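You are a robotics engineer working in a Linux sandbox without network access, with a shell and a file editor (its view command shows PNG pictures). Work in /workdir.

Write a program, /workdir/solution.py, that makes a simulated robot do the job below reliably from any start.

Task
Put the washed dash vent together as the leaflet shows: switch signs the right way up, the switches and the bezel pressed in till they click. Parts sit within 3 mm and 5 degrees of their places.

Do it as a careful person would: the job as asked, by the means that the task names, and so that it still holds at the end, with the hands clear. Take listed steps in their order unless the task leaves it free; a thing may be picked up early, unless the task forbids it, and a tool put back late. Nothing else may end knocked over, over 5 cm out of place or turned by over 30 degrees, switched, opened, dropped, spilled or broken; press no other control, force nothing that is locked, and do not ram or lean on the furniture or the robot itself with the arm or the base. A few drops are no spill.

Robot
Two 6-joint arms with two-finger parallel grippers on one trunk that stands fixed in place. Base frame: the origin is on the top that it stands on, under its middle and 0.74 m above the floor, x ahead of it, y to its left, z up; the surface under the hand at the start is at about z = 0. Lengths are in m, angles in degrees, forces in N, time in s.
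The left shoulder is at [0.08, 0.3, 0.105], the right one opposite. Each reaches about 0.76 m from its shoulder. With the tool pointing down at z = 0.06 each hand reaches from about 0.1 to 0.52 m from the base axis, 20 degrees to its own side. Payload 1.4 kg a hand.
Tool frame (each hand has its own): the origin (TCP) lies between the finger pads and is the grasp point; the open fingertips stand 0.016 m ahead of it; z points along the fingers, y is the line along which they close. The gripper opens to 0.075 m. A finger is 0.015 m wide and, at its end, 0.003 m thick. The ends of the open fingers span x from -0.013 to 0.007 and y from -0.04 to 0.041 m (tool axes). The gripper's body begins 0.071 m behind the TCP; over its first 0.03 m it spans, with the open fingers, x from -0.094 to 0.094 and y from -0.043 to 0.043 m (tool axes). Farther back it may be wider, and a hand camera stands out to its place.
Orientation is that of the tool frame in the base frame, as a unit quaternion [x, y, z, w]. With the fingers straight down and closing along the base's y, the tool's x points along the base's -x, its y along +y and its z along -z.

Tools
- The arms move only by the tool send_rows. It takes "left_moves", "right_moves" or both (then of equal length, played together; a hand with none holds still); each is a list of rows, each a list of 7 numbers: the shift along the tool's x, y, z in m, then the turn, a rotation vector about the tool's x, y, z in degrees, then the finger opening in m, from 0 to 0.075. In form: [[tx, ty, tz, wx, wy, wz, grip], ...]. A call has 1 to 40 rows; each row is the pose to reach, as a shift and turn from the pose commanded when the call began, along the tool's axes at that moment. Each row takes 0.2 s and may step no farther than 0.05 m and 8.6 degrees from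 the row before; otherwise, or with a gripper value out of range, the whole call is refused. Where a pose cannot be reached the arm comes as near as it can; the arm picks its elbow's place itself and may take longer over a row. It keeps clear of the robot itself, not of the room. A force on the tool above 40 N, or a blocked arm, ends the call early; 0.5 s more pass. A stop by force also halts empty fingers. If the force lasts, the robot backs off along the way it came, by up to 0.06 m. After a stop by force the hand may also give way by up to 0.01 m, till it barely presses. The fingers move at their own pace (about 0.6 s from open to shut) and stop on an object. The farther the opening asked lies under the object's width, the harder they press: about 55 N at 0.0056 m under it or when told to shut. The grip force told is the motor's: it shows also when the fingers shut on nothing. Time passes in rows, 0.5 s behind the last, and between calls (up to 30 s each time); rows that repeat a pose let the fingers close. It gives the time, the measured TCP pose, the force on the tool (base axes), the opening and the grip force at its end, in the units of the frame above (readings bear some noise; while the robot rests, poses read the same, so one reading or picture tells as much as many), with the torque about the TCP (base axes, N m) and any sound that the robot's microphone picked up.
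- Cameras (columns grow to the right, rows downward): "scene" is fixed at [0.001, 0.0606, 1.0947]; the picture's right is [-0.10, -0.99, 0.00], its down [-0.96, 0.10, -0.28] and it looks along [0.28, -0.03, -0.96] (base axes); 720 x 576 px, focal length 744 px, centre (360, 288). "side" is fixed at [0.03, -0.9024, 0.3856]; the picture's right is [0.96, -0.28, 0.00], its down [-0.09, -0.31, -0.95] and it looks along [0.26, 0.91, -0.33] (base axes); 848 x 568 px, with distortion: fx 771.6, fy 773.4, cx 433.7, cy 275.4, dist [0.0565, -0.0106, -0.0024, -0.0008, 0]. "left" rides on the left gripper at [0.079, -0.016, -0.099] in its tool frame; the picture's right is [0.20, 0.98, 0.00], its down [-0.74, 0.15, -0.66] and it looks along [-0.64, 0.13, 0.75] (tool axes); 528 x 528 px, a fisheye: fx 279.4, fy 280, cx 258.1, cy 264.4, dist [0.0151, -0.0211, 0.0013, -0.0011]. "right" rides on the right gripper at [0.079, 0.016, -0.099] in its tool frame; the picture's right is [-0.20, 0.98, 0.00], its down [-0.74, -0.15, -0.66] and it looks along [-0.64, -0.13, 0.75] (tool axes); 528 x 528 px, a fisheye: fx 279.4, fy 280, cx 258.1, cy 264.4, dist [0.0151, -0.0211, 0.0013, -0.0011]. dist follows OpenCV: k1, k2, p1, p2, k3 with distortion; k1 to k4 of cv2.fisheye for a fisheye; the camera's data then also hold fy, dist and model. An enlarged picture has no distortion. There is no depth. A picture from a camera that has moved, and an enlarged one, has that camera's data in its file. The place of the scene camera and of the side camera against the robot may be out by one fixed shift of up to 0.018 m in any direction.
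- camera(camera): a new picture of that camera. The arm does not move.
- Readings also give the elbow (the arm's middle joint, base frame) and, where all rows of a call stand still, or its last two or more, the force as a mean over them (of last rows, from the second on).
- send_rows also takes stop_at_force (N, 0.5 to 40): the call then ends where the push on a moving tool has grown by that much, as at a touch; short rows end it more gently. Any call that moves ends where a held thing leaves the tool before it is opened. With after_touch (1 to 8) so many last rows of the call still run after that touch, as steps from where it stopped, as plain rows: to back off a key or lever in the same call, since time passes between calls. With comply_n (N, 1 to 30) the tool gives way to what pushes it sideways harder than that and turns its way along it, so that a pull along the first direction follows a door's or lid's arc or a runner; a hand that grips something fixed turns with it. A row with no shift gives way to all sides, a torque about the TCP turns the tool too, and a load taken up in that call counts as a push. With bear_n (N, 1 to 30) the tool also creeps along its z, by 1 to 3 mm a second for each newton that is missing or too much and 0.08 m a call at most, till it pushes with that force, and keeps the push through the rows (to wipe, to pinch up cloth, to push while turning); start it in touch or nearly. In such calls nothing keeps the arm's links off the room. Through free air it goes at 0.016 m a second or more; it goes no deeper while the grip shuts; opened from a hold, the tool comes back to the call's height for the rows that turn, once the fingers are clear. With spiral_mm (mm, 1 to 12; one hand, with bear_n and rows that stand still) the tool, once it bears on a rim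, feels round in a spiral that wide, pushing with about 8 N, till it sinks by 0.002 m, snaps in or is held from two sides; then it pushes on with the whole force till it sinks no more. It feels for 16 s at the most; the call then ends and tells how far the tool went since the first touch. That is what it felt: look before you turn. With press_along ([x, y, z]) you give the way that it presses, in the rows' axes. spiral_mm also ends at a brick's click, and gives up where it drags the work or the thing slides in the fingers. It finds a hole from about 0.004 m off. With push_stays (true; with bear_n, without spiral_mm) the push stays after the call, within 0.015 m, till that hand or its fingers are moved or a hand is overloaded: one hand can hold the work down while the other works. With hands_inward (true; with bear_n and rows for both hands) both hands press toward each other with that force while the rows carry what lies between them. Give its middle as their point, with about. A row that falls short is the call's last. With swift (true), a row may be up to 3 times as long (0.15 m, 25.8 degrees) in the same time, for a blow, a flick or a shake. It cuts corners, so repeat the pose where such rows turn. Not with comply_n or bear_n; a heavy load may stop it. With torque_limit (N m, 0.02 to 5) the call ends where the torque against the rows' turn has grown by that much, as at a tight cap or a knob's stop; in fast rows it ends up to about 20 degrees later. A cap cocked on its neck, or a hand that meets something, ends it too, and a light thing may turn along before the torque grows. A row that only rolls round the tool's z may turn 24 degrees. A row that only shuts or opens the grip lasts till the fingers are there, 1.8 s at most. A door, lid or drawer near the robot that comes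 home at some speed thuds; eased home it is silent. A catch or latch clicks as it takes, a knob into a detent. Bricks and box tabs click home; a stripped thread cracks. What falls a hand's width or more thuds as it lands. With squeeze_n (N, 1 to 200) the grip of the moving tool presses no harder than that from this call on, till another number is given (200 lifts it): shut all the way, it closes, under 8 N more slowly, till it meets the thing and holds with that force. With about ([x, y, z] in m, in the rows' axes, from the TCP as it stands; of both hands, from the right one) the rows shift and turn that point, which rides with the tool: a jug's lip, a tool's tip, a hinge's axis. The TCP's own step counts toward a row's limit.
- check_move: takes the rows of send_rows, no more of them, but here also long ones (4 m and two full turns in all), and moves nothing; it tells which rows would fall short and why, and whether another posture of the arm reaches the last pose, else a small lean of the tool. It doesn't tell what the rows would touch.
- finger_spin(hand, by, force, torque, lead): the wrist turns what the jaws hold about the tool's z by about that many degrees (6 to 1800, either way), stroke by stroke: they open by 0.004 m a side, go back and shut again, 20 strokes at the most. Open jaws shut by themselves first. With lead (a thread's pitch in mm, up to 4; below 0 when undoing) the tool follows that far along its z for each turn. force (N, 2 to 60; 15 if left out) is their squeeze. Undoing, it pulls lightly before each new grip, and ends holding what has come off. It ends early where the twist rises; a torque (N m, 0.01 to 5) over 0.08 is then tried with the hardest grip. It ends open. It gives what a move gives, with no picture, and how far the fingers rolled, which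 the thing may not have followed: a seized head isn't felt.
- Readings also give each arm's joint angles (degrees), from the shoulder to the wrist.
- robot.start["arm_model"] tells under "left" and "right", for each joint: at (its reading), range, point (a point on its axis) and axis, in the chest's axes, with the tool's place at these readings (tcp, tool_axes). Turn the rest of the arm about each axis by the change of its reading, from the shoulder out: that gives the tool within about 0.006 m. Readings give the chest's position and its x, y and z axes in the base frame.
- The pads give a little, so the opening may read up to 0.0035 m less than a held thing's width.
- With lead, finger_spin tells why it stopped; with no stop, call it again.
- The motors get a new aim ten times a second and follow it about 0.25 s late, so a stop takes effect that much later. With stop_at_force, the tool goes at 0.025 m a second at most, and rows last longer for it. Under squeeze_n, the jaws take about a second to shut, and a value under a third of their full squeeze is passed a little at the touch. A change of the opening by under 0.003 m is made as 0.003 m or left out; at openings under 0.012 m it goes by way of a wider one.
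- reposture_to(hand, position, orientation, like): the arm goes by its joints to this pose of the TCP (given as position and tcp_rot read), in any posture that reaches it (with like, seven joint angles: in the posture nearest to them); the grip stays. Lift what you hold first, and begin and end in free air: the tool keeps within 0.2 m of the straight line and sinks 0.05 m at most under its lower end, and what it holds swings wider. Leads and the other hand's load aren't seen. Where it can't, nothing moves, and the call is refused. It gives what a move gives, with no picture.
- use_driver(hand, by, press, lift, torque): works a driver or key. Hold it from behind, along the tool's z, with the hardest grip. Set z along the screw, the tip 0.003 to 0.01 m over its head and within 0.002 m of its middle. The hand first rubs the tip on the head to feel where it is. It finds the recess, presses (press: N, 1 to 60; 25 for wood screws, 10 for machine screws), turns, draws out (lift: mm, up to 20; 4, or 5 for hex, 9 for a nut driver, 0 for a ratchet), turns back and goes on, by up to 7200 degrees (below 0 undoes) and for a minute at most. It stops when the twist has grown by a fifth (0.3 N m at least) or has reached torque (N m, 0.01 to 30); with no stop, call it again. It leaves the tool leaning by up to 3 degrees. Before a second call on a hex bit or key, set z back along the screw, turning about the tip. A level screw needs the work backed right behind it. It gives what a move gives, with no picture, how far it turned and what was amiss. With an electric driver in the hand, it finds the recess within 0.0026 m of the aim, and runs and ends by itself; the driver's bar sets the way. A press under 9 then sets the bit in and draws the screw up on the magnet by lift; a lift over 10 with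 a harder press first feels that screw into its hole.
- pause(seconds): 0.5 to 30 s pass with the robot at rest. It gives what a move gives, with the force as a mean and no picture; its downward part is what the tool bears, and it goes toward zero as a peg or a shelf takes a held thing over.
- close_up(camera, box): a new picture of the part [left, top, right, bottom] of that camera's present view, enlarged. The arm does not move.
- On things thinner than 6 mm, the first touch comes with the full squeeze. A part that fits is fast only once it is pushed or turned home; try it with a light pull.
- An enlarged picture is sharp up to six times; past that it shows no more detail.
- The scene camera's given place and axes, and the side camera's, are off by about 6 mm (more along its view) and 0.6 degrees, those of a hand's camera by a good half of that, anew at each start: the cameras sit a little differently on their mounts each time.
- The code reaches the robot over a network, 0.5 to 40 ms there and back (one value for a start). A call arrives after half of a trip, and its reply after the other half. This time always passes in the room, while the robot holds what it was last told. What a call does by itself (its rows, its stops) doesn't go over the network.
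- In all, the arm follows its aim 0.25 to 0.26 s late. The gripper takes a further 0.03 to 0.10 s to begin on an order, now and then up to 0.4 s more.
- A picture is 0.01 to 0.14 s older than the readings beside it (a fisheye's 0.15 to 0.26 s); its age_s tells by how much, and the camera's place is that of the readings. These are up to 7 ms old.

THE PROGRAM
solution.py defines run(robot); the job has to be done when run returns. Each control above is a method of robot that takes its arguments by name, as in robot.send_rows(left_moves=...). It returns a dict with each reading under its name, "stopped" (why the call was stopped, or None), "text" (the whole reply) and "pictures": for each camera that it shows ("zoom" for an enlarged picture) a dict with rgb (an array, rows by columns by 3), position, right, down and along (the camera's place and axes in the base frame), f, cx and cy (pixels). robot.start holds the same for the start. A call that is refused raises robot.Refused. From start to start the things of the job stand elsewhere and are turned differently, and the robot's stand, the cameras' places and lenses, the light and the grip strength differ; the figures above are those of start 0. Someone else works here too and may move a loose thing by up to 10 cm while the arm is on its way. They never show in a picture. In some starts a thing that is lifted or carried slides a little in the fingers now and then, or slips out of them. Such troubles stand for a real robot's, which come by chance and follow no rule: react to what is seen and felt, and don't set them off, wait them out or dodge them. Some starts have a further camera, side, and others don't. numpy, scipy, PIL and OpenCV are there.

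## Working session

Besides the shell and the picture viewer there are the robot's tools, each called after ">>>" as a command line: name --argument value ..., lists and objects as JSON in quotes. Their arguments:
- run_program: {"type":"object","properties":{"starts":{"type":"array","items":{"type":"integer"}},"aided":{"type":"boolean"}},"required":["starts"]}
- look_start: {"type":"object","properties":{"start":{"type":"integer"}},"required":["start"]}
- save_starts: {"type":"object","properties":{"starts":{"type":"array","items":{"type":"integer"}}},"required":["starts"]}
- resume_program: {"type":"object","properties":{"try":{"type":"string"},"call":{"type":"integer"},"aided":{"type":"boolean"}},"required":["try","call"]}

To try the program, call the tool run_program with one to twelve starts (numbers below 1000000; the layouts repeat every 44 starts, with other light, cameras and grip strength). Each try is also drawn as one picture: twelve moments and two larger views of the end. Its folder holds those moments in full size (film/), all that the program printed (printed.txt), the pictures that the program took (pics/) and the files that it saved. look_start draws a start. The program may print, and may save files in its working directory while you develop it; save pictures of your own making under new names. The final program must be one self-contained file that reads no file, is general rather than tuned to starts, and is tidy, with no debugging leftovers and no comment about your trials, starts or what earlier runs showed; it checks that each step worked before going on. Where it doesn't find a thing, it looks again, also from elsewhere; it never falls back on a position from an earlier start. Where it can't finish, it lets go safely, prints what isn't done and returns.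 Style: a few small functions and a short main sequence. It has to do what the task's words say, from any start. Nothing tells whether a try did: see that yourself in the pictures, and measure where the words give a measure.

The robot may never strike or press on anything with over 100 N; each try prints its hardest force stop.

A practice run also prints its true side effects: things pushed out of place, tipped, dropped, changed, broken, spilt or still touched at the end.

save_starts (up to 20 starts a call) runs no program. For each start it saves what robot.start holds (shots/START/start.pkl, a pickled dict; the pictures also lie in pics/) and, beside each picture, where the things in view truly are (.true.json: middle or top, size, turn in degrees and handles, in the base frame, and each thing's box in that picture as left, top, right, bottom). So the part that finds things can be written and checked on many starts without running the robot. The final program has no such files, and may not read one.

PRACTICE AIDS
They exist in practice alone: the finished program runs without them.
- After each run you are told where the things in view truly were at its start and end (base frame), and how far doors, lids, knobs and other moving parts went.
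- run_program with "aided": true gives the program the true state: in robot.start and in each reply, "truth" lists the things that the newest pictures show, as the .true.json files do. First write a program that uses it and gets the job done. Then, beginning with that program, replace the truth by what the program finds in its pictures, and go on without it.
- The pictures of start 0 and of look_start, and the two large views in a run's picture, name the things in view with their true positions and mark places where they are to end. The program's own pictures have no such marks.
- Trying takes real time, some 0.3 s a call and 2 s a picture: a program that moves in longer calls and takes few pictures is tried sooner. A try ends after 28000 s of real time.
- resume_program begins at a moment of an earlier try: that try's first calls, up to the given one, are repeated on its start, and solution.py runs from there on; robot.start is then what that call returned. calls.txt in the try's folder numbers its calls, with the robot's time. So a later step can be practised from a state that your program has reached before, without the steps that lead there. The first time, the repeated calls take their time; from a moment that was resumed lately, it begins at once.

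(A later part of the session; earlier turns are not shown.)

View /workdir/v/a.png

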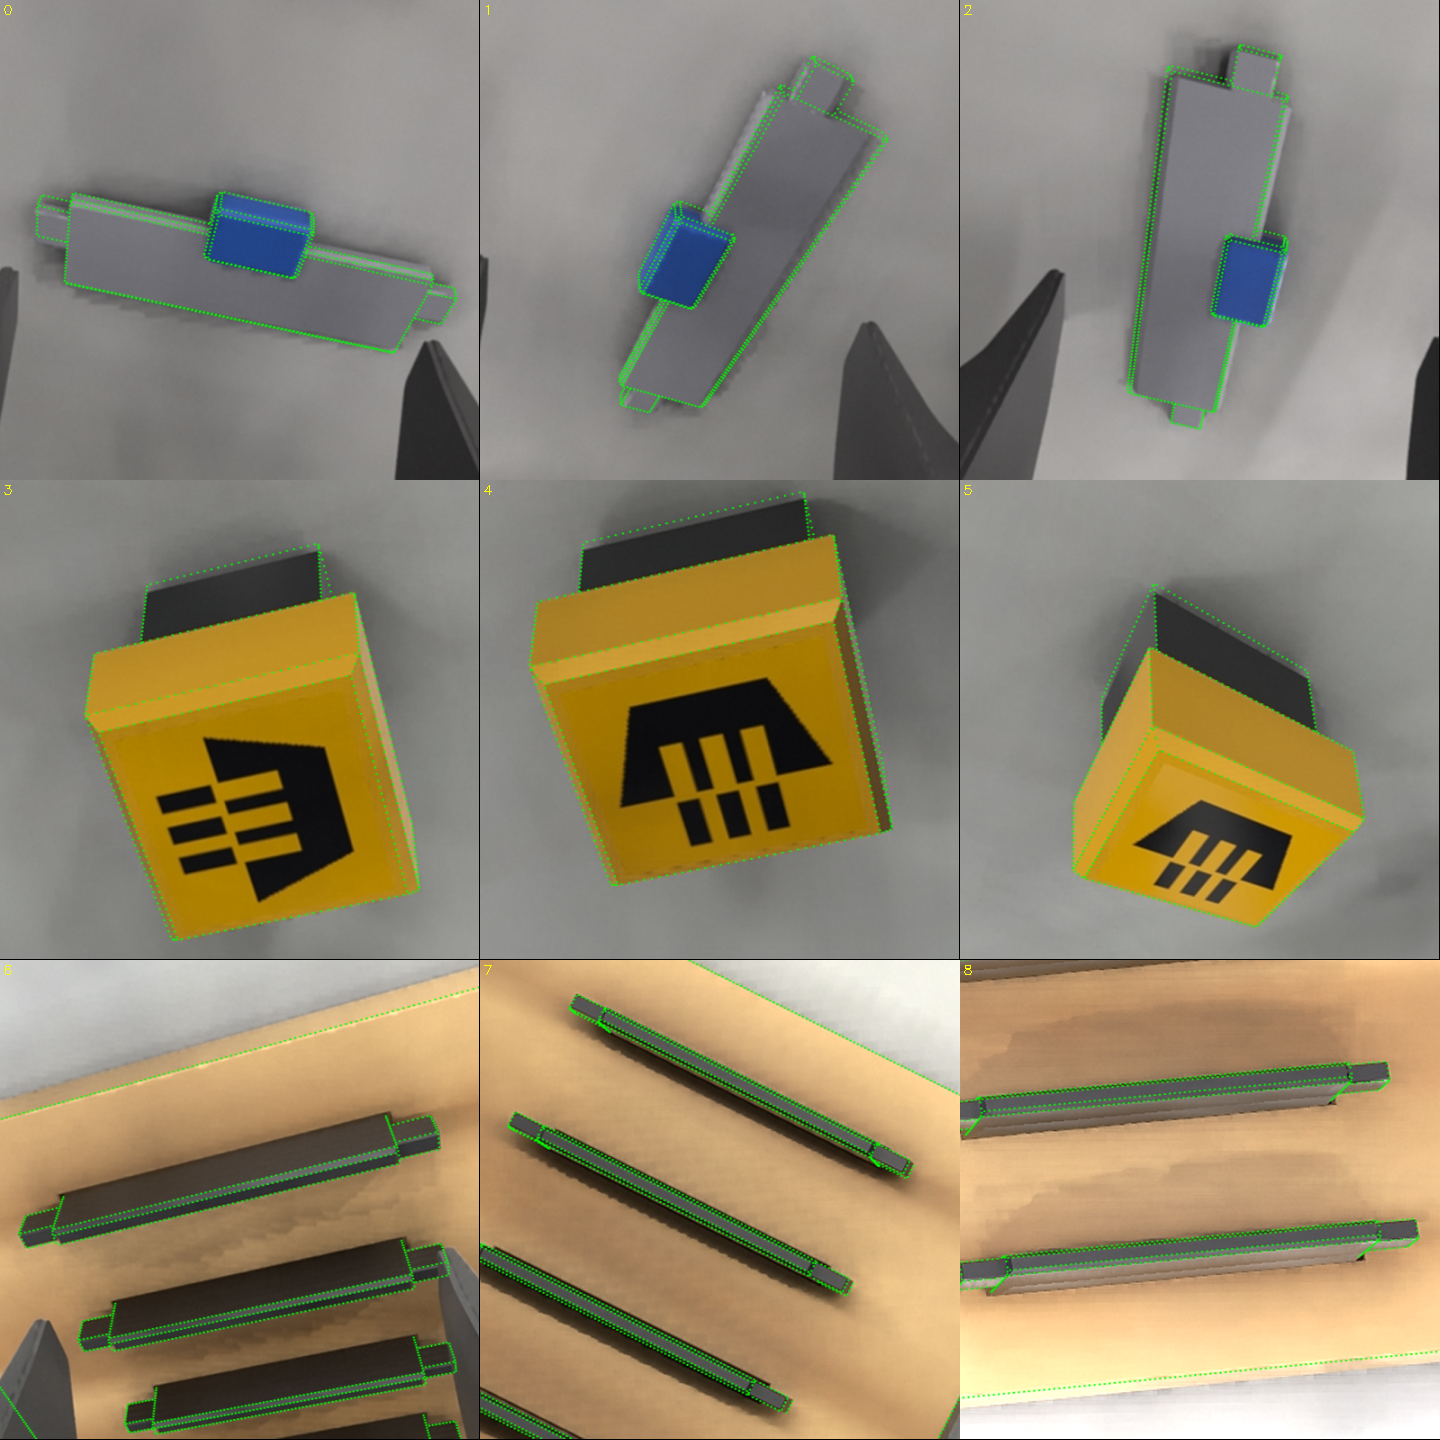

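```bash
cd /workdir && ls && cat build.py && for f in src/*.py; do echo "#### $f"; cat $f; done
```

```text
base0.py
build.py
cal1.pkl
cal2.pkl
dev.py
lib.py
mont.py
par_fix.pkl
pics
runs
shots
solution.py
src
start0
t1.py
t10.py
t11.py
t2.py
t3.py
t4.py
t5.py
t6.py
t7.py
t8.py
t9.py
v
x_cal.py
x_fr.py
import sys,glob
parts=[f for f in sorted(glob.glob('/workdir/src/*.py'))]
txt='\n'.join(open(f).read().rstrip('\n')+'\n' for f in parts)
for extra in sys.argv[1:]: txt+='\n\n'+open(extra).read()
open('/workdir/solution.py','w').write(txt)
print(len(txt.splitlines()),'lines')
#### src/a_math.py
"""Assembles the dash vent as its leaflet shows.

Lengths are in mm and angles in degrees; a pose is a 4 x 4 matrix. Parts are found by fitting their
edges in pictures. The hand cameras guide every grasp and every placing, and check each result.
"""
import itertools

import cv2
import numpy as np
from numpy.linalg import inv, norm
from scipy.spatial import ConvexHull
from scipy.spatial.transform import Rotation


# ---------------------------------------------------------------- poses

def pose(place=(0, 0, 0), axes=np.eye(3)):
    result = np.eye(4)
    result[:3, :3], result[:3, 3] = axes, place
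    return result


def shift(x=0.0, y=0.0, z=0.0):
    return pose((x, y, z))


def twist(step):
    """The pose of a shift and a rotation vector."""
    return pose(step[:3], cv2.Rodrigues(np.radians(np.asarray(step[3:], float)))[0])


def turn(x=0.0, y=0.0, z=0.0):
    return twist((0, 0, 0, x, y, z))


def gap(start, end):
    """The shift and rotation vector from one pose to another, in the axes of the first."""
    step = inv(start) @ end
    return np.r_[step[:3, 3], Rotation.from_matrix(step[:3, :3]).as_rotvec(degrees=True)]


def place(frame, points):
    return np.asarray(points, float) @ frame[:3, :3].T + frame[:3, 3]


def heading(frame):
    return np.degrees(np.arctan2(frame[1, 0], frame[0, 0]))


def unit(vectors):
    return vectors / (norm(vectors, axis=-1, keepdims=True) + 1e-12)

#### src/b_shape.py

# ---------------------------------------------------------------- shapes

class Block:
    """A convex solid."""

    def __init__(self, corners):
        hull = ConvexHull(corners)
        self.corners = hull.points[hull.vertices]
        self.planes = np.unique(hull.equations.round(5), axis=0)
        self.edges = []
        for face, (simplex, others) in enumerate(zip(hull.simplices, hull.neighbors)):
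            for skipped, other in enumerate(others):
                one, two = hull.equations[face, :3], hull.equations[other, :3]
                if other > face and one @ two < 0.9999:
                    self.edges.append((*hull.points[np.delete(simplex, skipped)], one, two))

    def depth(self, points):
        return -(points @ self.planes[:, :3].T + self.planes[:, 3]).max(axis=1)

    def hides(self, points, eye):
        start = points @ self.planes[:, :3].T + self.planes[:, 3] + 0.05
        slope = (eye - points) @ self.planes[:, :3].T + 1e-9
        crossing = -start / slope
        enter = np.where(slope < 0, crossing, 0).max(axis=1)
        return np.maximum(enter, 0) < np.where(slope > 0, crossing, 1).min(axis=1)


class Plate:
    """A flat top with holes, seen from above. Outlines are lists of (x, y)."""

    def __init__(self, outline, holes, top, bottom):
        self.top, self.bottom, self.low = top, bottom, np.min(outline, axis=0) - 1
        self.corners = np.array([(x, y, z) for x, y in outline for z in (top, bottom)])
        self.solid = np.zeros(self.cell(np.max(outline, axis=0) + 1)[::-1], np.uint8)
        self.edges, up = [], np.array([0, 0, 1.0])
        for number, ring in enumerate([outline] + holes):
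            cv2.fillPoly(self.solid, [self.cell(np.array(ring))], int(number == 0))
            self.edges += [(np.r_[a, top], np.r_[b, top], up, up) for a, b in zip(ring, np.roll(ring, -1, axis=0))]

    def cell(self, points):
        return np.round((points - self.low) * 4).astype(np.int32)

    def covers(self, points):
        column, row = np.clip(self.cell(points[:, :2]), 0, np.array(self.solid.shape[::-1]) - 1).T
        return self.solid[row, column] > 0

    def depth(self, points):
        return np.full(len(points), -1.0)

    def hides(self, points, eye):
        part = (self.top - points[:, 2]) / (eye[2] - points[:, 2] + 1e-9)
        return (points[:, 2] < self.top - 0.05) & self.covers(points + part[:, None] * (eye - points))


class Shape:
    """Solids, with points spaced along their edges."""

    def __init__(self, *solids, spacing=1.0):
        self.solids, rows = solids, []
        self.corners = np.vstack([solid.corners for solid in solids])
        for solid in solids:
            for start, end, one, two in solid.edges:
                count = max(1, round(norm(end - start) / spacing))
                points = start + np.outer((np.arange(count) + 0.5) / count, end - start)
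                for other in solids:
                    if other is not solid:
                        points = points[other.depth(points) < -0.02]
                rows += [np.r_[point, unit(end - start), one, two] for point in points]
        self.points, self.along, self.one, self.two = np.hsplit(np.array(rows), 4)
        self.sharp = (self.one * self.two).sum(axis=1) < 0.95
        self.sharp |= (self.one == self.two).all(axis=1)

    def hides(self, points, eye):
        return np.any([solid.hides(points, eye) for solid in self.solids], axis=0)

    def showing(self, eye):
        """Which edge points show from that place."""
        sight = unit(eye - self.points)
        one, two = (sight * self.one).sum(axis=1) > 0.02, (sight * self.two).sum(axis=1) > 0.02
        seen = np.flatnonzero((one ^ two) | (one & two & self.sharp))
        return seen[~self.hides(self.points[seen], eye)]


def box(x, y, z):
    """Corners of a box; a side is given by its two ends or, about zero, by its length."""
    return np.array(list(itertools.product(*[(-s / 2, s / 2) if np.isscalar(s) else s for s in (x, y, z)])), float)


def oblong(x, y, size_x, size_y, radius=0.0):
    arc = np.radians(np.linspace(0, 90, 5 if radius else 1))
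    ring = []
    for quarter, (sign_x, sign_y) in enumerate(((1, 1), (-1, 1), (-1, -1), (1, -1))):
        middle = np.array([x + sign_x * (size_x / 2 - radius), y + sign_y * (size_y / 2 - radius)])
        ring += [middle + radius * np.array([np.cos(a), np.sin(a)]) for a in arc + quarter * np.pi / 2]
    return ring


def circle(x, y, radius, sides=12):
    return [np.array([x + radius * np.cos(a), y + radius * np.sin(a)]) for a in np.arange(sides) * 2 * np.pi / sides]


def notched(x, y, size_x, size_y, notches_x, depth_x, notches_y, depth_y, width):
    """An oblong with notches that run out along x (at the given y) and along y (at the given x)."""
    ring = []
    for sign in (1, -1):
        for half, other, notches, depth, order in ((size_x / 2, size_y / 2, notches_x, depth_x, 1),
                                                   (size_y / 2, size_x / 2, notches_y, depth_y, -1)):
            side = [(half, -other)]
            for at in notches:
                side += [(half, at - width / 2), (half + depth, at - width / 2),
                         (half + depth, at + width / 2), (half, at + width / 2)]
            ring += [np.array([x, y]) + sign * np.array((a, b) if order == 1 else (-b, a)) for a, b in side]
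    return ring

#### src/c_parts.py

# ---------------------------------------------------------------- the vent
# The work frame lies on the table under the housing's middle, with y along the housing.

TOP, RACK_TOP = 68.0, 12.0


def unseen(corners):
    block = Block(corners)
    block.edges = []
    return block


def housing_top():
    holes = [oblong(x, 0, 18, 22) for x in (-27, 0, 27)]
    for side in (1, -1):
        holes += [notched(0, side * 67, 76, 86, (-19, 19), 8, (-23, 0, 23), 7, 4.6),
                  notched(0, side * 131, 34, 11, (), 0, (0,), 5, 5.6),
                  circle(36, side * 131, 3.35), circle(-36, side * 131, 3.35)]
    return Plate(oblong(0, 0, 100, 294, 6), holes, TOP, 0)


def racks():
    pockets = [oblong(165, y, 19, 23) for y in (-327, -275, -223)] + [oblong(115, y, 26, 10.4) for y in (-300, -250)]
    return [Plate(oblong(60, 275, 210, 116, 3), [oblong(x, 275, 5.4, 85.2) for x in (44, 108)], RACK_TOP, 0),
            Plate(oblong(69.8, -275, 244.4, 160, 3), pockets, RACK_TOP, 0)]


HOUSING = Shape(housing_top(), spacing=1.5)
RACKS = Shape(*racks(), spacing=2)
FIXTURES = Shape(*HOUSING.solids, *RACKS.solids, Plate(oblong(0, 0, 116, 339.6, 2), [], 7, 0),
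                 unseen(box(99, 293, (0, TOP - 0.3))), unseen(box(50, 335, (0, 27))), spacing=2)

#### src/d_vision.py

# ---------------------------------------------------------------- pictures and edge fitting

class Picture:
    """A picture with its lens. pose is the camera's, as the robot tells it."""

    def __init__(self, data):
        self.rgb = np.ascontiguousarray(data["rgb"][:, :, :3])
        self.pose = pose(np.array(data["position"]) * 1000, Rotation.from_matrix(
            np.array([data["right"], data["down"], data["along"]]).T).as_matrix())
        self.focal = np.array([data["f"], data.get("fy", data["f"])])
        self.centre = np.array([data["cx"], data["cy"]]) - 0.5
        self.size = np.array(self.rgb.shape[1::-1])
        self.fisheye = data["dist"] if data.get("model") == "fisheye" else None
        self.tones = cv2.GaussianBlur(self.rgb.astype(np.float32) + 25, (0, 0), 0.7)
        self.blocked = np.zeros(self.rgb.shape[:2], np.uint8)

    def project(self, points):
        """Pixels of points that are given in the camera's frame."""
        across, depth = points[..., :2], points[..., 2:]
        if self.fisheye is None:
            return self.centre + self.focal * across / np.maximum(depth, 1.0)
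        radius = norm(across, axis=-1, keepdims=True) + 1e-9
        angle = np.arctan2(radius, depth)
        bent = angle * (1 + sum(k * angle ** (2 * i + 2) for i, k in enumerate(self.fisheye)))
        return self.centre + self.focal * across * bent / radius

    def inside(self, pixels, margin=3):
        within = ((pixels > margin) & (pixels < self.size - 1 - margin)).all(axis=-1)
        if self.fisheye is not None:
            within &= norm(pixels - self.centre, axis=-1) < self.focal[0] * 1.05
        column, row = np.moveaxis(np.clip(pixels, 0, self.size - 1).astype(int), -1, 0)
        return within & (self.blocked[row, column] == 0)

    def sample(self, pixels, image=None):
        pixels = pixels.astype(np.float32)
        return cv2.remap(self.tones if image is None else image, pixels[..., 0], pixels[..., 1],
                         cv2.INTER_LINEAR, borderMode=cv2.BORDER_REPLICATE)

    def edges_of(self, shape, frame, others=(), most=500):
        """Those edge points of a shape that show, with their pixels and the normals there.

        frame is the shape's pose in the camera's frame; others are (shape, frame) that may hide it.
        """
        seen = shape.showing(inv(frame)[:3, 3])
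        points = place(frame, shape.points[seen])
        pixels = self.project(points)
        along = self.project(points + shape.along[seen] @ frame[:3, :3].T * 0.1) - pixels
        keep = self.inside(pixels) & (points[:, 2] > 10) & (norm(along, axis=1) > 0.02 * self.focal[0] / norm(points, axis=1))
        for other, other_frame in others:
            back = inv(other_frame)
            keep[keep] = ~other.hides(place(back, points[keep]), back[:3, 3])
        keep = np.flatnonzero(keep)
        keep = keep[np.linspace(0, len(keep) - 1, min(most, len(keep))).astype(int)]
        return seen[keep], pixels[keep], unit(along[keep])[:, ::-1] * (1, -1)

    def crossings(self, pixels, normals, reach):
        """Offsets and strengths (0 to 1) of the picture's edges along each normal."""
        steps = np.arange(-reach - 2, reach + 3)
        line = pixels[:, None] + steps[None, :, None] * normals[:, None]
        beside = (normals[:, ::-1] * (1, -1))[:, None] * 1.2
        tones = self.sample(line) + self.sample(line + beside) + self.sample(line - beside)
        slope = norm(tones[:, 2:] - tones[:, :-2], axis=2) / 2
        before, here, after = slope[:, :-2], slope[:, 1:-1], slope[:, 2:]
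        peak = (here > before) & (here >= after)
        offsets = steps[2:-2] + 0.5 * (before - after) / np.where(peak, before - 2 * here + after, -1)
        contrast = here / norm(tones[:, 2:-2], axis=2)
        return offsets, np.where(peak, contrast ** 2 / (contrast ** 2 + 0.015 ** 2), 0)


class Fit:
    """A shape's pose in the camera's frame, the share of its edges that were found, and how sure it is."""

    def __init__(self, frame, support=0.0, count=0, knowledge=np.zeros((6, 6))):
        self.frame, self.support, self.count, self.knowledge = frame, support, count, knowledge


def fit_edges(picture, shape, guess, spread, others=(), reaches=(8, 4, 2), pivot=np.eye(4), start=None):
    """Moves a shape from its guessed pose until its edges lie on those of the picture.

    spread tells how far off the guess may be, as shifts and turns of pivot (a pose in the shape's frame).
    """
    prior, to_pivot = np.diag(1.0 / np.square(spread)), inv(pivot)
    frame = (guess if start is None else start) @ pivot
    for reach in reaches:
        seen, pixels, normals = picture.edges_of(shape, frame @ to_pivot, others)
        if len(seen) < 12:
            return Fit(frame @ to_pivot)
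        points = place(to_pivot, shape.points[seen])
        offsets, strengths = picture.crossings(pixels, normals, reach + 1)
        moved = np.array([((picture.project(place(frame @ twist(0.01 * step), points)) - pixels) * normals).sum(axis=1)
                          for step in np.eye(6)]).T / 0.01
        off, step = gap(guess @ pivot, frame), np.zeros(6)
        for width in np.geomspace(reach * 0.6, max(reach * 0.2, 0.6), 6):
            errors = offsets - (moved @ step)[:, None]
            votes = strengths * np.exp(-0.5 * (errors / width) ** 2)
            best = np.arange(len(votes)), votes.argmax(axis=1)
            weights = votes[best] / (width ** 2 * max(1.0, len(seen) / 25))
            knowledge = moved.T @ (moved * weights[:, None])
            step += np.linalg.solve(knowledge + prior, moved.T @ (weights * errors[best]) - prior @ (off + step))
        frame = frame @ twist(step)
    support = (strengths * np.exp(-0.5 * errors ** 2)).max(axis=1).mean()
    return Fit(frame @ to_pivot, support, len(seen), knowledge)


def edge_maps(picture, scale):
    """For eight directions, how strong an edge of the shrunk picture is at or beside each pixel."""
    if scale not in picture.__dict__.setdefault("maps", {}):
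        small = cv2.resize(np.log(picture.tones), None, fx=1 / scale, fy=1 / scale, interpolation=cv2.INTER_AREA)
        across, down = (cv2.Sobel(small, cv2.CV_32F, *order) / 8 for order in ((1, 0), (0, 1)))
        whole = (across ** 2 + down ** 2).mean(axis=2) + 1e-9
        maps = []
        for angle in np.arange(8) * np.pi / 8:
            part = ((across * np.cos(angle) + down * np.sin(angle)) ** 2).mean(axis=2)
            strength = (part / whole) ** 3 * part / (part + 0.02 ** 2)
            maps.append(cv2.GaussianBlur(strength, (0, 0), 0.8) - 0.5 * cv2.GaussianBlur(strength, (0, 0), 4))
        picture.maps[scale] = np.array(maps, np.float32)
    return picture.maps[scale]


def slide_over(picture, shape, guess, reach, others, scale):
    """Slides a shape's edges over the picture by up to reach pixels; gives the best (score, pose) pairs."""
    seen, pixels, normals = picture.edges_of(shape, guess, others, most=160)
    if len(seen) < 12:
        return []
    span = int(np.ceil(reach / scale))
    maps = np.pad(edge_maps(picture, scale), ((0, 0), (span + 1, span + 1), (span + 1, span + 1)))
    directions = np.round(np.arctan2(normals[:, 1], normals[:, 0]) / np.pi * 8).astype(int) % 8
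    scores = sum(maps[direction, row + 1:row + 2 * span + 2, column + 1:column + 2 * span + 2] for direction, (column, row)
                 in zip(directions, np.round((pixels + 0.5) / scale - 0.5).astype(int))) / len(seen)
    rows, columns = np.nonzero(scores == cv2.dilate(scores, np.ones((5, 5))))
    middle, found = place(guess, shape.points[seen].mean(axis=0)), []
    slope = np.array([picture.project(middle + step) - picture.project(middle) for step in np.eye(3)[:2]]).T
    for best in np.argsort(-scores[rows, columns])[:3]:
        moved = np.linalg.solve(slope, (np.array([columns[best], rows[best]]) - span) * scale)
        found.append((scores[rows[best], columns[best]], shift(*moved) @ guess))
    return found


def search_edges(picture, shape, guesses, reach, spread, others=(), scale=3, tries=4, pivot=np.eye(4)):
    """The best fit of a shape near any of the guessed poses, which may be off by reach pixels."""
    found = [(score, frame, guess) for guess in guesses
             for score, frame in slide_over(picture, shape, guess, reach, others, scale)]
    found.sort(key=lambda item: -item[0])
    fits = [fit_edges(picture, shape, guess, spread, others, (3 * scale, 2 * scale, 3, 2), pivot, frame)
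            for _, frame, guess in found[:tries]]
    return max(fits, key=lambda fit: fit.support, default=Fit(guesses[0]))

#### src/e_kin.py

# ---------------------------------------------------------------- kinematics

class Chain:
    """An arm's six joints, from the robot's own model of it."""

    def __init__(self, model, chest):
        self.used = [i for i, (low, high) in enumerate(model["range"]) if high > low]
        self.at, self.limits = (np.array(model[key], float)[self.used] for key in ("at", "range"))
        self.points = place(chest, np.array(model["point"])[self.used] * 1000)
        self.axes = unit(np.array(model["axis"])[self.used] @ chest[:3, :3].T)
        axes = Rotation.from_matrix(np.array(model["tool_axes"]).T).as_matrix()
        self.tool = chest @ pose(np.array(model["tcp"]) * 1000, axes)

    def forward(self, joints):
        """The tool's pose, and a point on each joint's axis with that axis."""
        frame, points, axes = np.eye(4), np.empty((6, 3)), np.empty((6, 3))
        for i, angle in enumerate(np.radians(joints - self.at)):
            points[i], axes[i] = frame[:3, :3] @ self.points[i] + frame[:3, 3], frame[:3, :3] @ self.axes[i]
            turned = cv2.Rodrigues(self.axes[i] * angle)[0]
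            frame = frame @ pose(self.points[i] - turned @ self.points[i], turned)
        return frame @ self.tool, points, axes

    def slopes(self, joints):
        """The tool's pose, and how it moves along and about its own axes for a degree of each joint."""
        tool, points, axes = self.forward(joints)
        shifts = np.radians(np.cross(axes, tool[:3, 3] - points))
        return tool, np.vstack([(shifts @ tool[:3, :3]).T, (axes @ tool[:3, :3]).T])

    def solve(self, goal, joints):
        """The joint angles near the given ones that reach a pose, or None."""
        joints = np.array(joints, float)
        for _ in range(25):
            tool, slopes = self.slopes(joints)
            error = gap(tool, goal)
            if np.abs(error).max() < 0.005:
                joints[5] = (joints[5] + 180) % 360 - 180
                return joints
            step = np.linalg.solve(slopes.T @ slopes + 1e-4 * np.eye(6), slopes.T @ error)
            joints += step * min(1.0, 30 / np.abs(step).max())
        return None

    def room(self, joints):
        """How far the joints are from their ends."""
        return -180 if joints is None else min((joints - self.limits[:, 0]).min(), (self.limits[:, 1] - joints).min())
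```

```bash
cd /workdir && cat lib.py mont.py x_cal.py t10.py
```

```text
import glob, json, os, pickle, sys, time
for _f in sorted(glob.glob('/workdir/src/*.py')):
    exec(compile(open(_f).read(), _f, 'exec'))
from mont import mont
np.set_printoptions(precision=2, suppress=True, linewidth=170)
def loadpic(path):
    c=json.load(open(path.replace('.png','.json')))
    c['rgb']=cv2.imread(path)[:,:,::-1].copy(); return Picture(c)
def draw(pic, items, others=(), scale=1, gain=1.0, crop=None):
    im=cv2.resize(np.clip(pic.rgb[:,:,::-1]*gain,0,255).astype(np.uint8),None,fx=scale,fy=scale,interpolation=cv2.INTER_CUBIC)
    cols=[(0,255,0),(255,0,255),(0,255,255),(255,255,0),(0,0,255)]
    for k,(shape,frame) in enumerate(items):
        seen,px,n=pic.edges_of(shape,frame,others,most=3000)
        for u in (px+0.5)*scale-0.5:
            cv2.circle(im,(int(round(u[0]*16)),int(round(u[1]*16))),8,cols[k%5],-1,cv2.LINE_AA,4)
    if crop: im=im[int(crop[1]*scale):int(crop[3]*scale),int(crop[0]*scale):int(crop[2]*scale)]
    return im
def calib(make, par, free, views, spread=(30,30,30,5,5,5), rounds=3, verbose=True):
    """views: list of [picture, frame, others]; make(par)->Shape. Optimises poses and the free parameters."""
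    from scipy.spatial import cKDTree
    par=dict(par)
    for rd in range(rounds):
        shape=make(par); shapes=[make({**par,k:par[k]+0.05}) for k in free]
        H=np.eye(len(free))*1e-2; b=np.zeros(len(free)); sup=[]
        for v in views:
            pic,frame,others=v
            f=fit_edges(pic,shape,frame,spread,others,(4,2,2)); v[1]=frame=f.frame; sup.append(f.support)
            seen,px,n=pic.edges_of(shape,frame,others,most=3000)
            off,st=pic.crossings(px,n,4); w0=(2.0 if rd<rounds-2 else 1.0)
            vo=st*np.exp(-.5*(off/w0)**2); be=np.arange(len(vo)),vo.argmax(1); w=vo[be]; e=off[be]
            P=shape.points[seen]
            Jp=np.array([((pic.project(place(frame@twist(0.01*s),P))-px)*n).sum(1) for s in np.eye(6)]).T/0.01
            Jg=[]
            for s2 in shapes:
                feat=lambda s,i=slice(None): np.c_[s.points[i],3*np.abs(s.along[i]),3*(s.one[i]+s.two[i])]
                _,j=cKDTree(feat(s2)).query(feat(shape,seen))
                d=s2.points[j]-P; d-=(d*s2.along[j]).sum(1)[:,None]*s2.along[j]
                d[norm(d,axis=1)>0.2]=0
                Jg.append(((pic.project(place(frame,P+d))-px)*n).sum(1)/0.05)
            Jg=np.array(Jg).T
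            A=Jp.T@(Jp*w[:,None])+np.diag(1/np.square(spread)); B=Jp.T@(Jg*w[:,None])
            H+=Jg.T@(Jg*w[:,None])-B.T@np.linalg.solve(A,B); b+=Jg.T@(w*e)-B.T@np.linalg.solve(A,Jp.T@(w*e))
        d=np.linalg.solve(H,b)
        for k,x in zip(free,d): par[k]+=x
    if verbose:
        print('support',np.round(sup,2)); print(', '.join('%s=%.2f(%.2f)'%(k,par[k],s) for k,s in zip(free,np.sqrt(np.diag(inv(H))))))
    return par
def plot(series, w=420, h=260, title=''):
    """series: list of (x,y) arrays"""
    im=np.full((h,w,3),255,np.uint8); X=np.concatenate([np.ravel(s[0]) for s in series]); Y=np.concatenate([np.ravel(s[1]) for s in series])
    x0,x1,y0,y1=X.min(),X.max()+1e-9,Y.min(),Y.max()+1e-9; cols=[(200,0,0),(0,0,220),(0,150,0),(150,0,150),(0,150,200),(100,100,100)]
    f=lambda x,y:(int(35+(x-x0)/(x1-x0)*(w-45)),int(h-20-(y-y0)/(y1-y0)*(h-40)))
    for t in np.linspace(0,1,5):
        cv2.line(im,f(x0,y0+t*(y1-y0)),f(x1,y0+t*(y1-y0)),(220,220,220)); cv2.putText(im,'%.2f'%(y0+t*(y1-y0)),(0,f(x0,y0+t*(y1-y0))[1]),0,0.33,(0,0,0))
        cv2.line(im,f(x0+t*(x1-x0),y0),f(x0+t*(x1-x0),y1),(220,220,220)); cv2.putText(im,'%.2f'%(x0+t*(x1-x0)),(f(x0+t*(x1-x0),y0)[0]-20,h-5),0,0.33,(0,0,0))
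    for k,(x,y) in enumerate(series):
        p=[f(a,b) for a,b in zip(x,y)]; cv2.polylines(im,[np.array(p)],False,cols[k%6],1,cv2.LINE_AA)
        for u in p: cv2.circle(im,u,2,cols[k%6],-1)
    cv2.putText(im,title,(60,12),0,0.4,(0,0,0)); return im
import sys, cv2, numpy as np
def mont(files, out, cols, scale=1.0, labels=None):
    ims=[cv2.imread(f) if isinstance(f,str) else f for f in files]
    ims=[cv2.resize(i,None,fx=scale,fy=scale,interpolation=cv2.INTER_AREA if scale<1 else cv2.INTER_CUBIC) for i in ims]
    h=max(i.shape[0] for i in ims); w=max(i.shape[1] for i in ims)
    rows=(len(ims)+cols-1)//cols
    M=np.zeros((rows*h,cols*w,3),np.uint8)
    for k,i in enumerate(ims):
        r,c=divmod(k,cols)
        M[r*h:r*h+i.shape[0],c*w:c*w+i.shape[1]]=i
        lab=labels[k] if labels else (files[k][-24:] if isinstance(files[k],str) else str(k))
        cv2.putText(M,lab,(c*w+3,r*h+14),cv2.FONT_HERSHEY_SIMPLEX,0.45,(0,255,255),1)
    cv2.imwrite(out,M)
if __name__=='__main__':
    mont(sys.argv[4:],sys.argv[1],int(sys.argv[2]),float(sys.argv[3]))
import pickle
def pointing(x,y,z,yaw): return shift(x,y,z)@turn(z=yaw)@turn(y=180)
class A:
    def __init__(s,robot,side,log):
        s.r=robot; s.side=side; s.log=log; st=robot.start
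        s.ch=Chain(st['arm_model'][side],pose(np.array(st['chest position'])*1000,np.array(st['chest axes']).T))
        s.cq=s.ch.at.copy(); s.cmd=s.ch.forward(s.cq)[0]; s.g=0.075
    def path(s,qs,**kw):
        rows=[]
        for q in qs:
            v=gap(s.cmd,s.ch.forward(q)[0]); rows.append([float(x) for x in (*(v[:3]/1000),*v[3:],s.g)])
        d=s.r.send_rows(**{s.side+'_moves':rows},**kw); s.cq=np.array(qs[-1]); s.cmd=s.ch.forward(s.cq)[0]
        s.log.append(('move',s.side,np.array(qs),{k:v for k,v in d.items() if k not in('pictures','text')})); return d
    def to(s,q,tail=()):
        n=1
        while True:
            qs=[s.cq+(q-s.cq)*k/n for k in range(n+1)]; Ts=[s.ch.forward(x)[0] for x in qs]
            v=np.array([gap(a,b) for a,b in zip(Ts,Ts[1:])])
            if norm(v[:,:3],axis=1).max()<40 and norm(v[:,3:],axis=1).max()<8: break
            n+=1
        return s.path(qs[1:]+[q+t for t in tail]+[q])
    def look(s):
        d=s.r.camera(camera=s.side); s.log.append(('pic',s.side,d['pictures'][s.side]))
def run(robot):
    log=[('start',robot.start)]; rng=np.random.default_rng(1)
    arms={s:A(robot,s,log) for s in ('left','right')}
    for side,sg in (('right',-1),('left',1)):
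        a=arms[side]; o=arms['left' if sg<0 else 'right']
        o.to(o.ch.solve(pointing(230,-sg*520,150,-sg*50),o.cq))
        n=0
        while n<36:
            x,y,z=rng.uniform(200,400),sg*rng.uniform(-100,330),rng.uniform(115,150)
            az=np.degrees(np.arctan2(y-sg*300,x-60)); tilt=rng.normal(0,12,2)*(n%3==0)
            T=shift(x,y,z)@turn(*tilt,0)@pointing(0,0,0,az+rng.uniform(-100,100))
            q=a.ch.solve(T,a.cq)
            if a.ch.room(q)<2 or abs(q[5]-a.cq[5])>130: continue
            a.to(q); a.look(); n+=1
            if n%4==0:
                amp=np.array([0.8,1.0,1.2,1.2,1.2,1.2])*np.array([1,1,-1,1,1,1])
                a.to(q,[amp*k for k in (1,1,-.8,-.8,.62,.62,-.48,-.48,.36,.36,-.26,-.26,.16,.16,-.08)]); a.look()
        a.to(a.ch.solve(pointing(300,sg*300,150,0),a.cq))
    pickle.dump(log,open('log.pkl','wb'))
from lib import *
def bevel(x,y,z,b):
    (x0,x1),(y0,y1),(z0,z1)=[(-s/2,s/2) if np.isscalar(s) else s for s in (x,y,z)]
    return np.vstack([box((x0,x1),(y0+b,y1-b),(z0+b,z1-b)),box((x0+b,x1-b),(y0,y1),(z0+b,z1-b)),box((x0+b,x1-b),(y0+b,y1-b),(z0,z1))])
def vane(p):
    so=[Block(np.vstack([box(p['L'],p['T'],(-p['H']+p['c2'],-p['c'])),box(p['L'],p['t'],(-p['H'],0))])),Block(box(p['LL'],p['T']-0.1,(p['z0'],p['z1'])))]
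    if 'kx' in p: so.append(Block(bevel(p['kx'],p['ky'],(p['k0'],p['k1']),p['kb'])))
    return Shape(*so,spacing=1)
def switch(p):
    return Shape(Block(np.vstack([box(p['X'],p['Y'],(-p['h'],-p['c'])),box(p['X']-2*p['b'],p['Y']-2*p['b'],(-p['h'],0))])),Block(box(p['x'],p['y'],(-p['H'],-p['h']+1))),spacing=.7)
def wheel(p):
    return Shape(Block([(x,*u) for x in (-p['T']/2,p['T']/2) for u in circle(0,0,p['R'],24)]),Block([(x,*u) for x in (-p['L']/2,p['L']/2) for u in circle(0,0,p['r'],12)]),spacing=.7)
d='runs/005_start0/pics/'
def views_of(S,files,Ws,reach=130,others=lambda f:()):
    out=[]
    for f in files:
        pic=loadpic(f if '/' in f else d+f+'_zoom.png'); gs=[inv(pic.pose)@W@shift(z=dz) for W in Ws for dz in (-8,-4,0,4)]
        fit=search_edges(pic,S,gs,reach,(20,20,20,5,5,5),scale=4,tries=8); out.append([pic,fit.frame,()])
    return out
if __name__=='__main__':
    ims=[]
    p=dict(L=84,T=4,H=25,c=1.5,c2=1.5,t=2.4,LL=98,z0=-12,z1=-3,kx=22,ky=8,k0=-6,k1=7,kb=1.5)
    V=views_of(vane(p),['002','004','007'],[shift(512,361,4)@turn(z=-80+a)@turn(x=s*83)@shift(z=9) for s in (1,-1) for a in (-3,0,3)])
    V+=views_of(vane(p),['runs/005_start0/pics/013_zoom.png'],[shift(250,305,29)@turn(z=-90+a) for a in (-2,0,2)],60)[:0]
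    p=calib(vane,p,[k for k in p if k!='LL'],V,rounds=5); ims+=[draw(v[0],[(vane(p),v[1])],scale=1.4,crop=(70,90,450,470)) for v in V]
    p=dict(X=26,Y=24,h=10,c=1.5,b=1.5,x=21.4,y=17.4,H=28)
    V=views_of(switch(p),['030','033','036'],[shift(302,-417,28)@turn(z=41+a) for a in (-4,0,4)],200)
    p=calib(switch,p,[k for k in p if k!='X'],V,rounds=5); ims+=[draw(v[0],[(switch(p),v[1])],scale=1.4,crop=(100,140,480,520)) for v in V]
    p=dict(T=9,R=15,L=19,r=2.4)
    V=views_of(wheel(p),['021','024','026'],[shift(184,-27,15)@turn(z=-65+a) for a in (-4,0,4)],200)
    p=calib(wheel,p,[k for k in p if k!='L'],V,rounds=5); ims+=[draw(v[0],[(wheel(p),v[1])],scale=1.4,crop=(60,100,440,480)) for v in V]
    mont(ims,'v/a.png',3,0.9)
```

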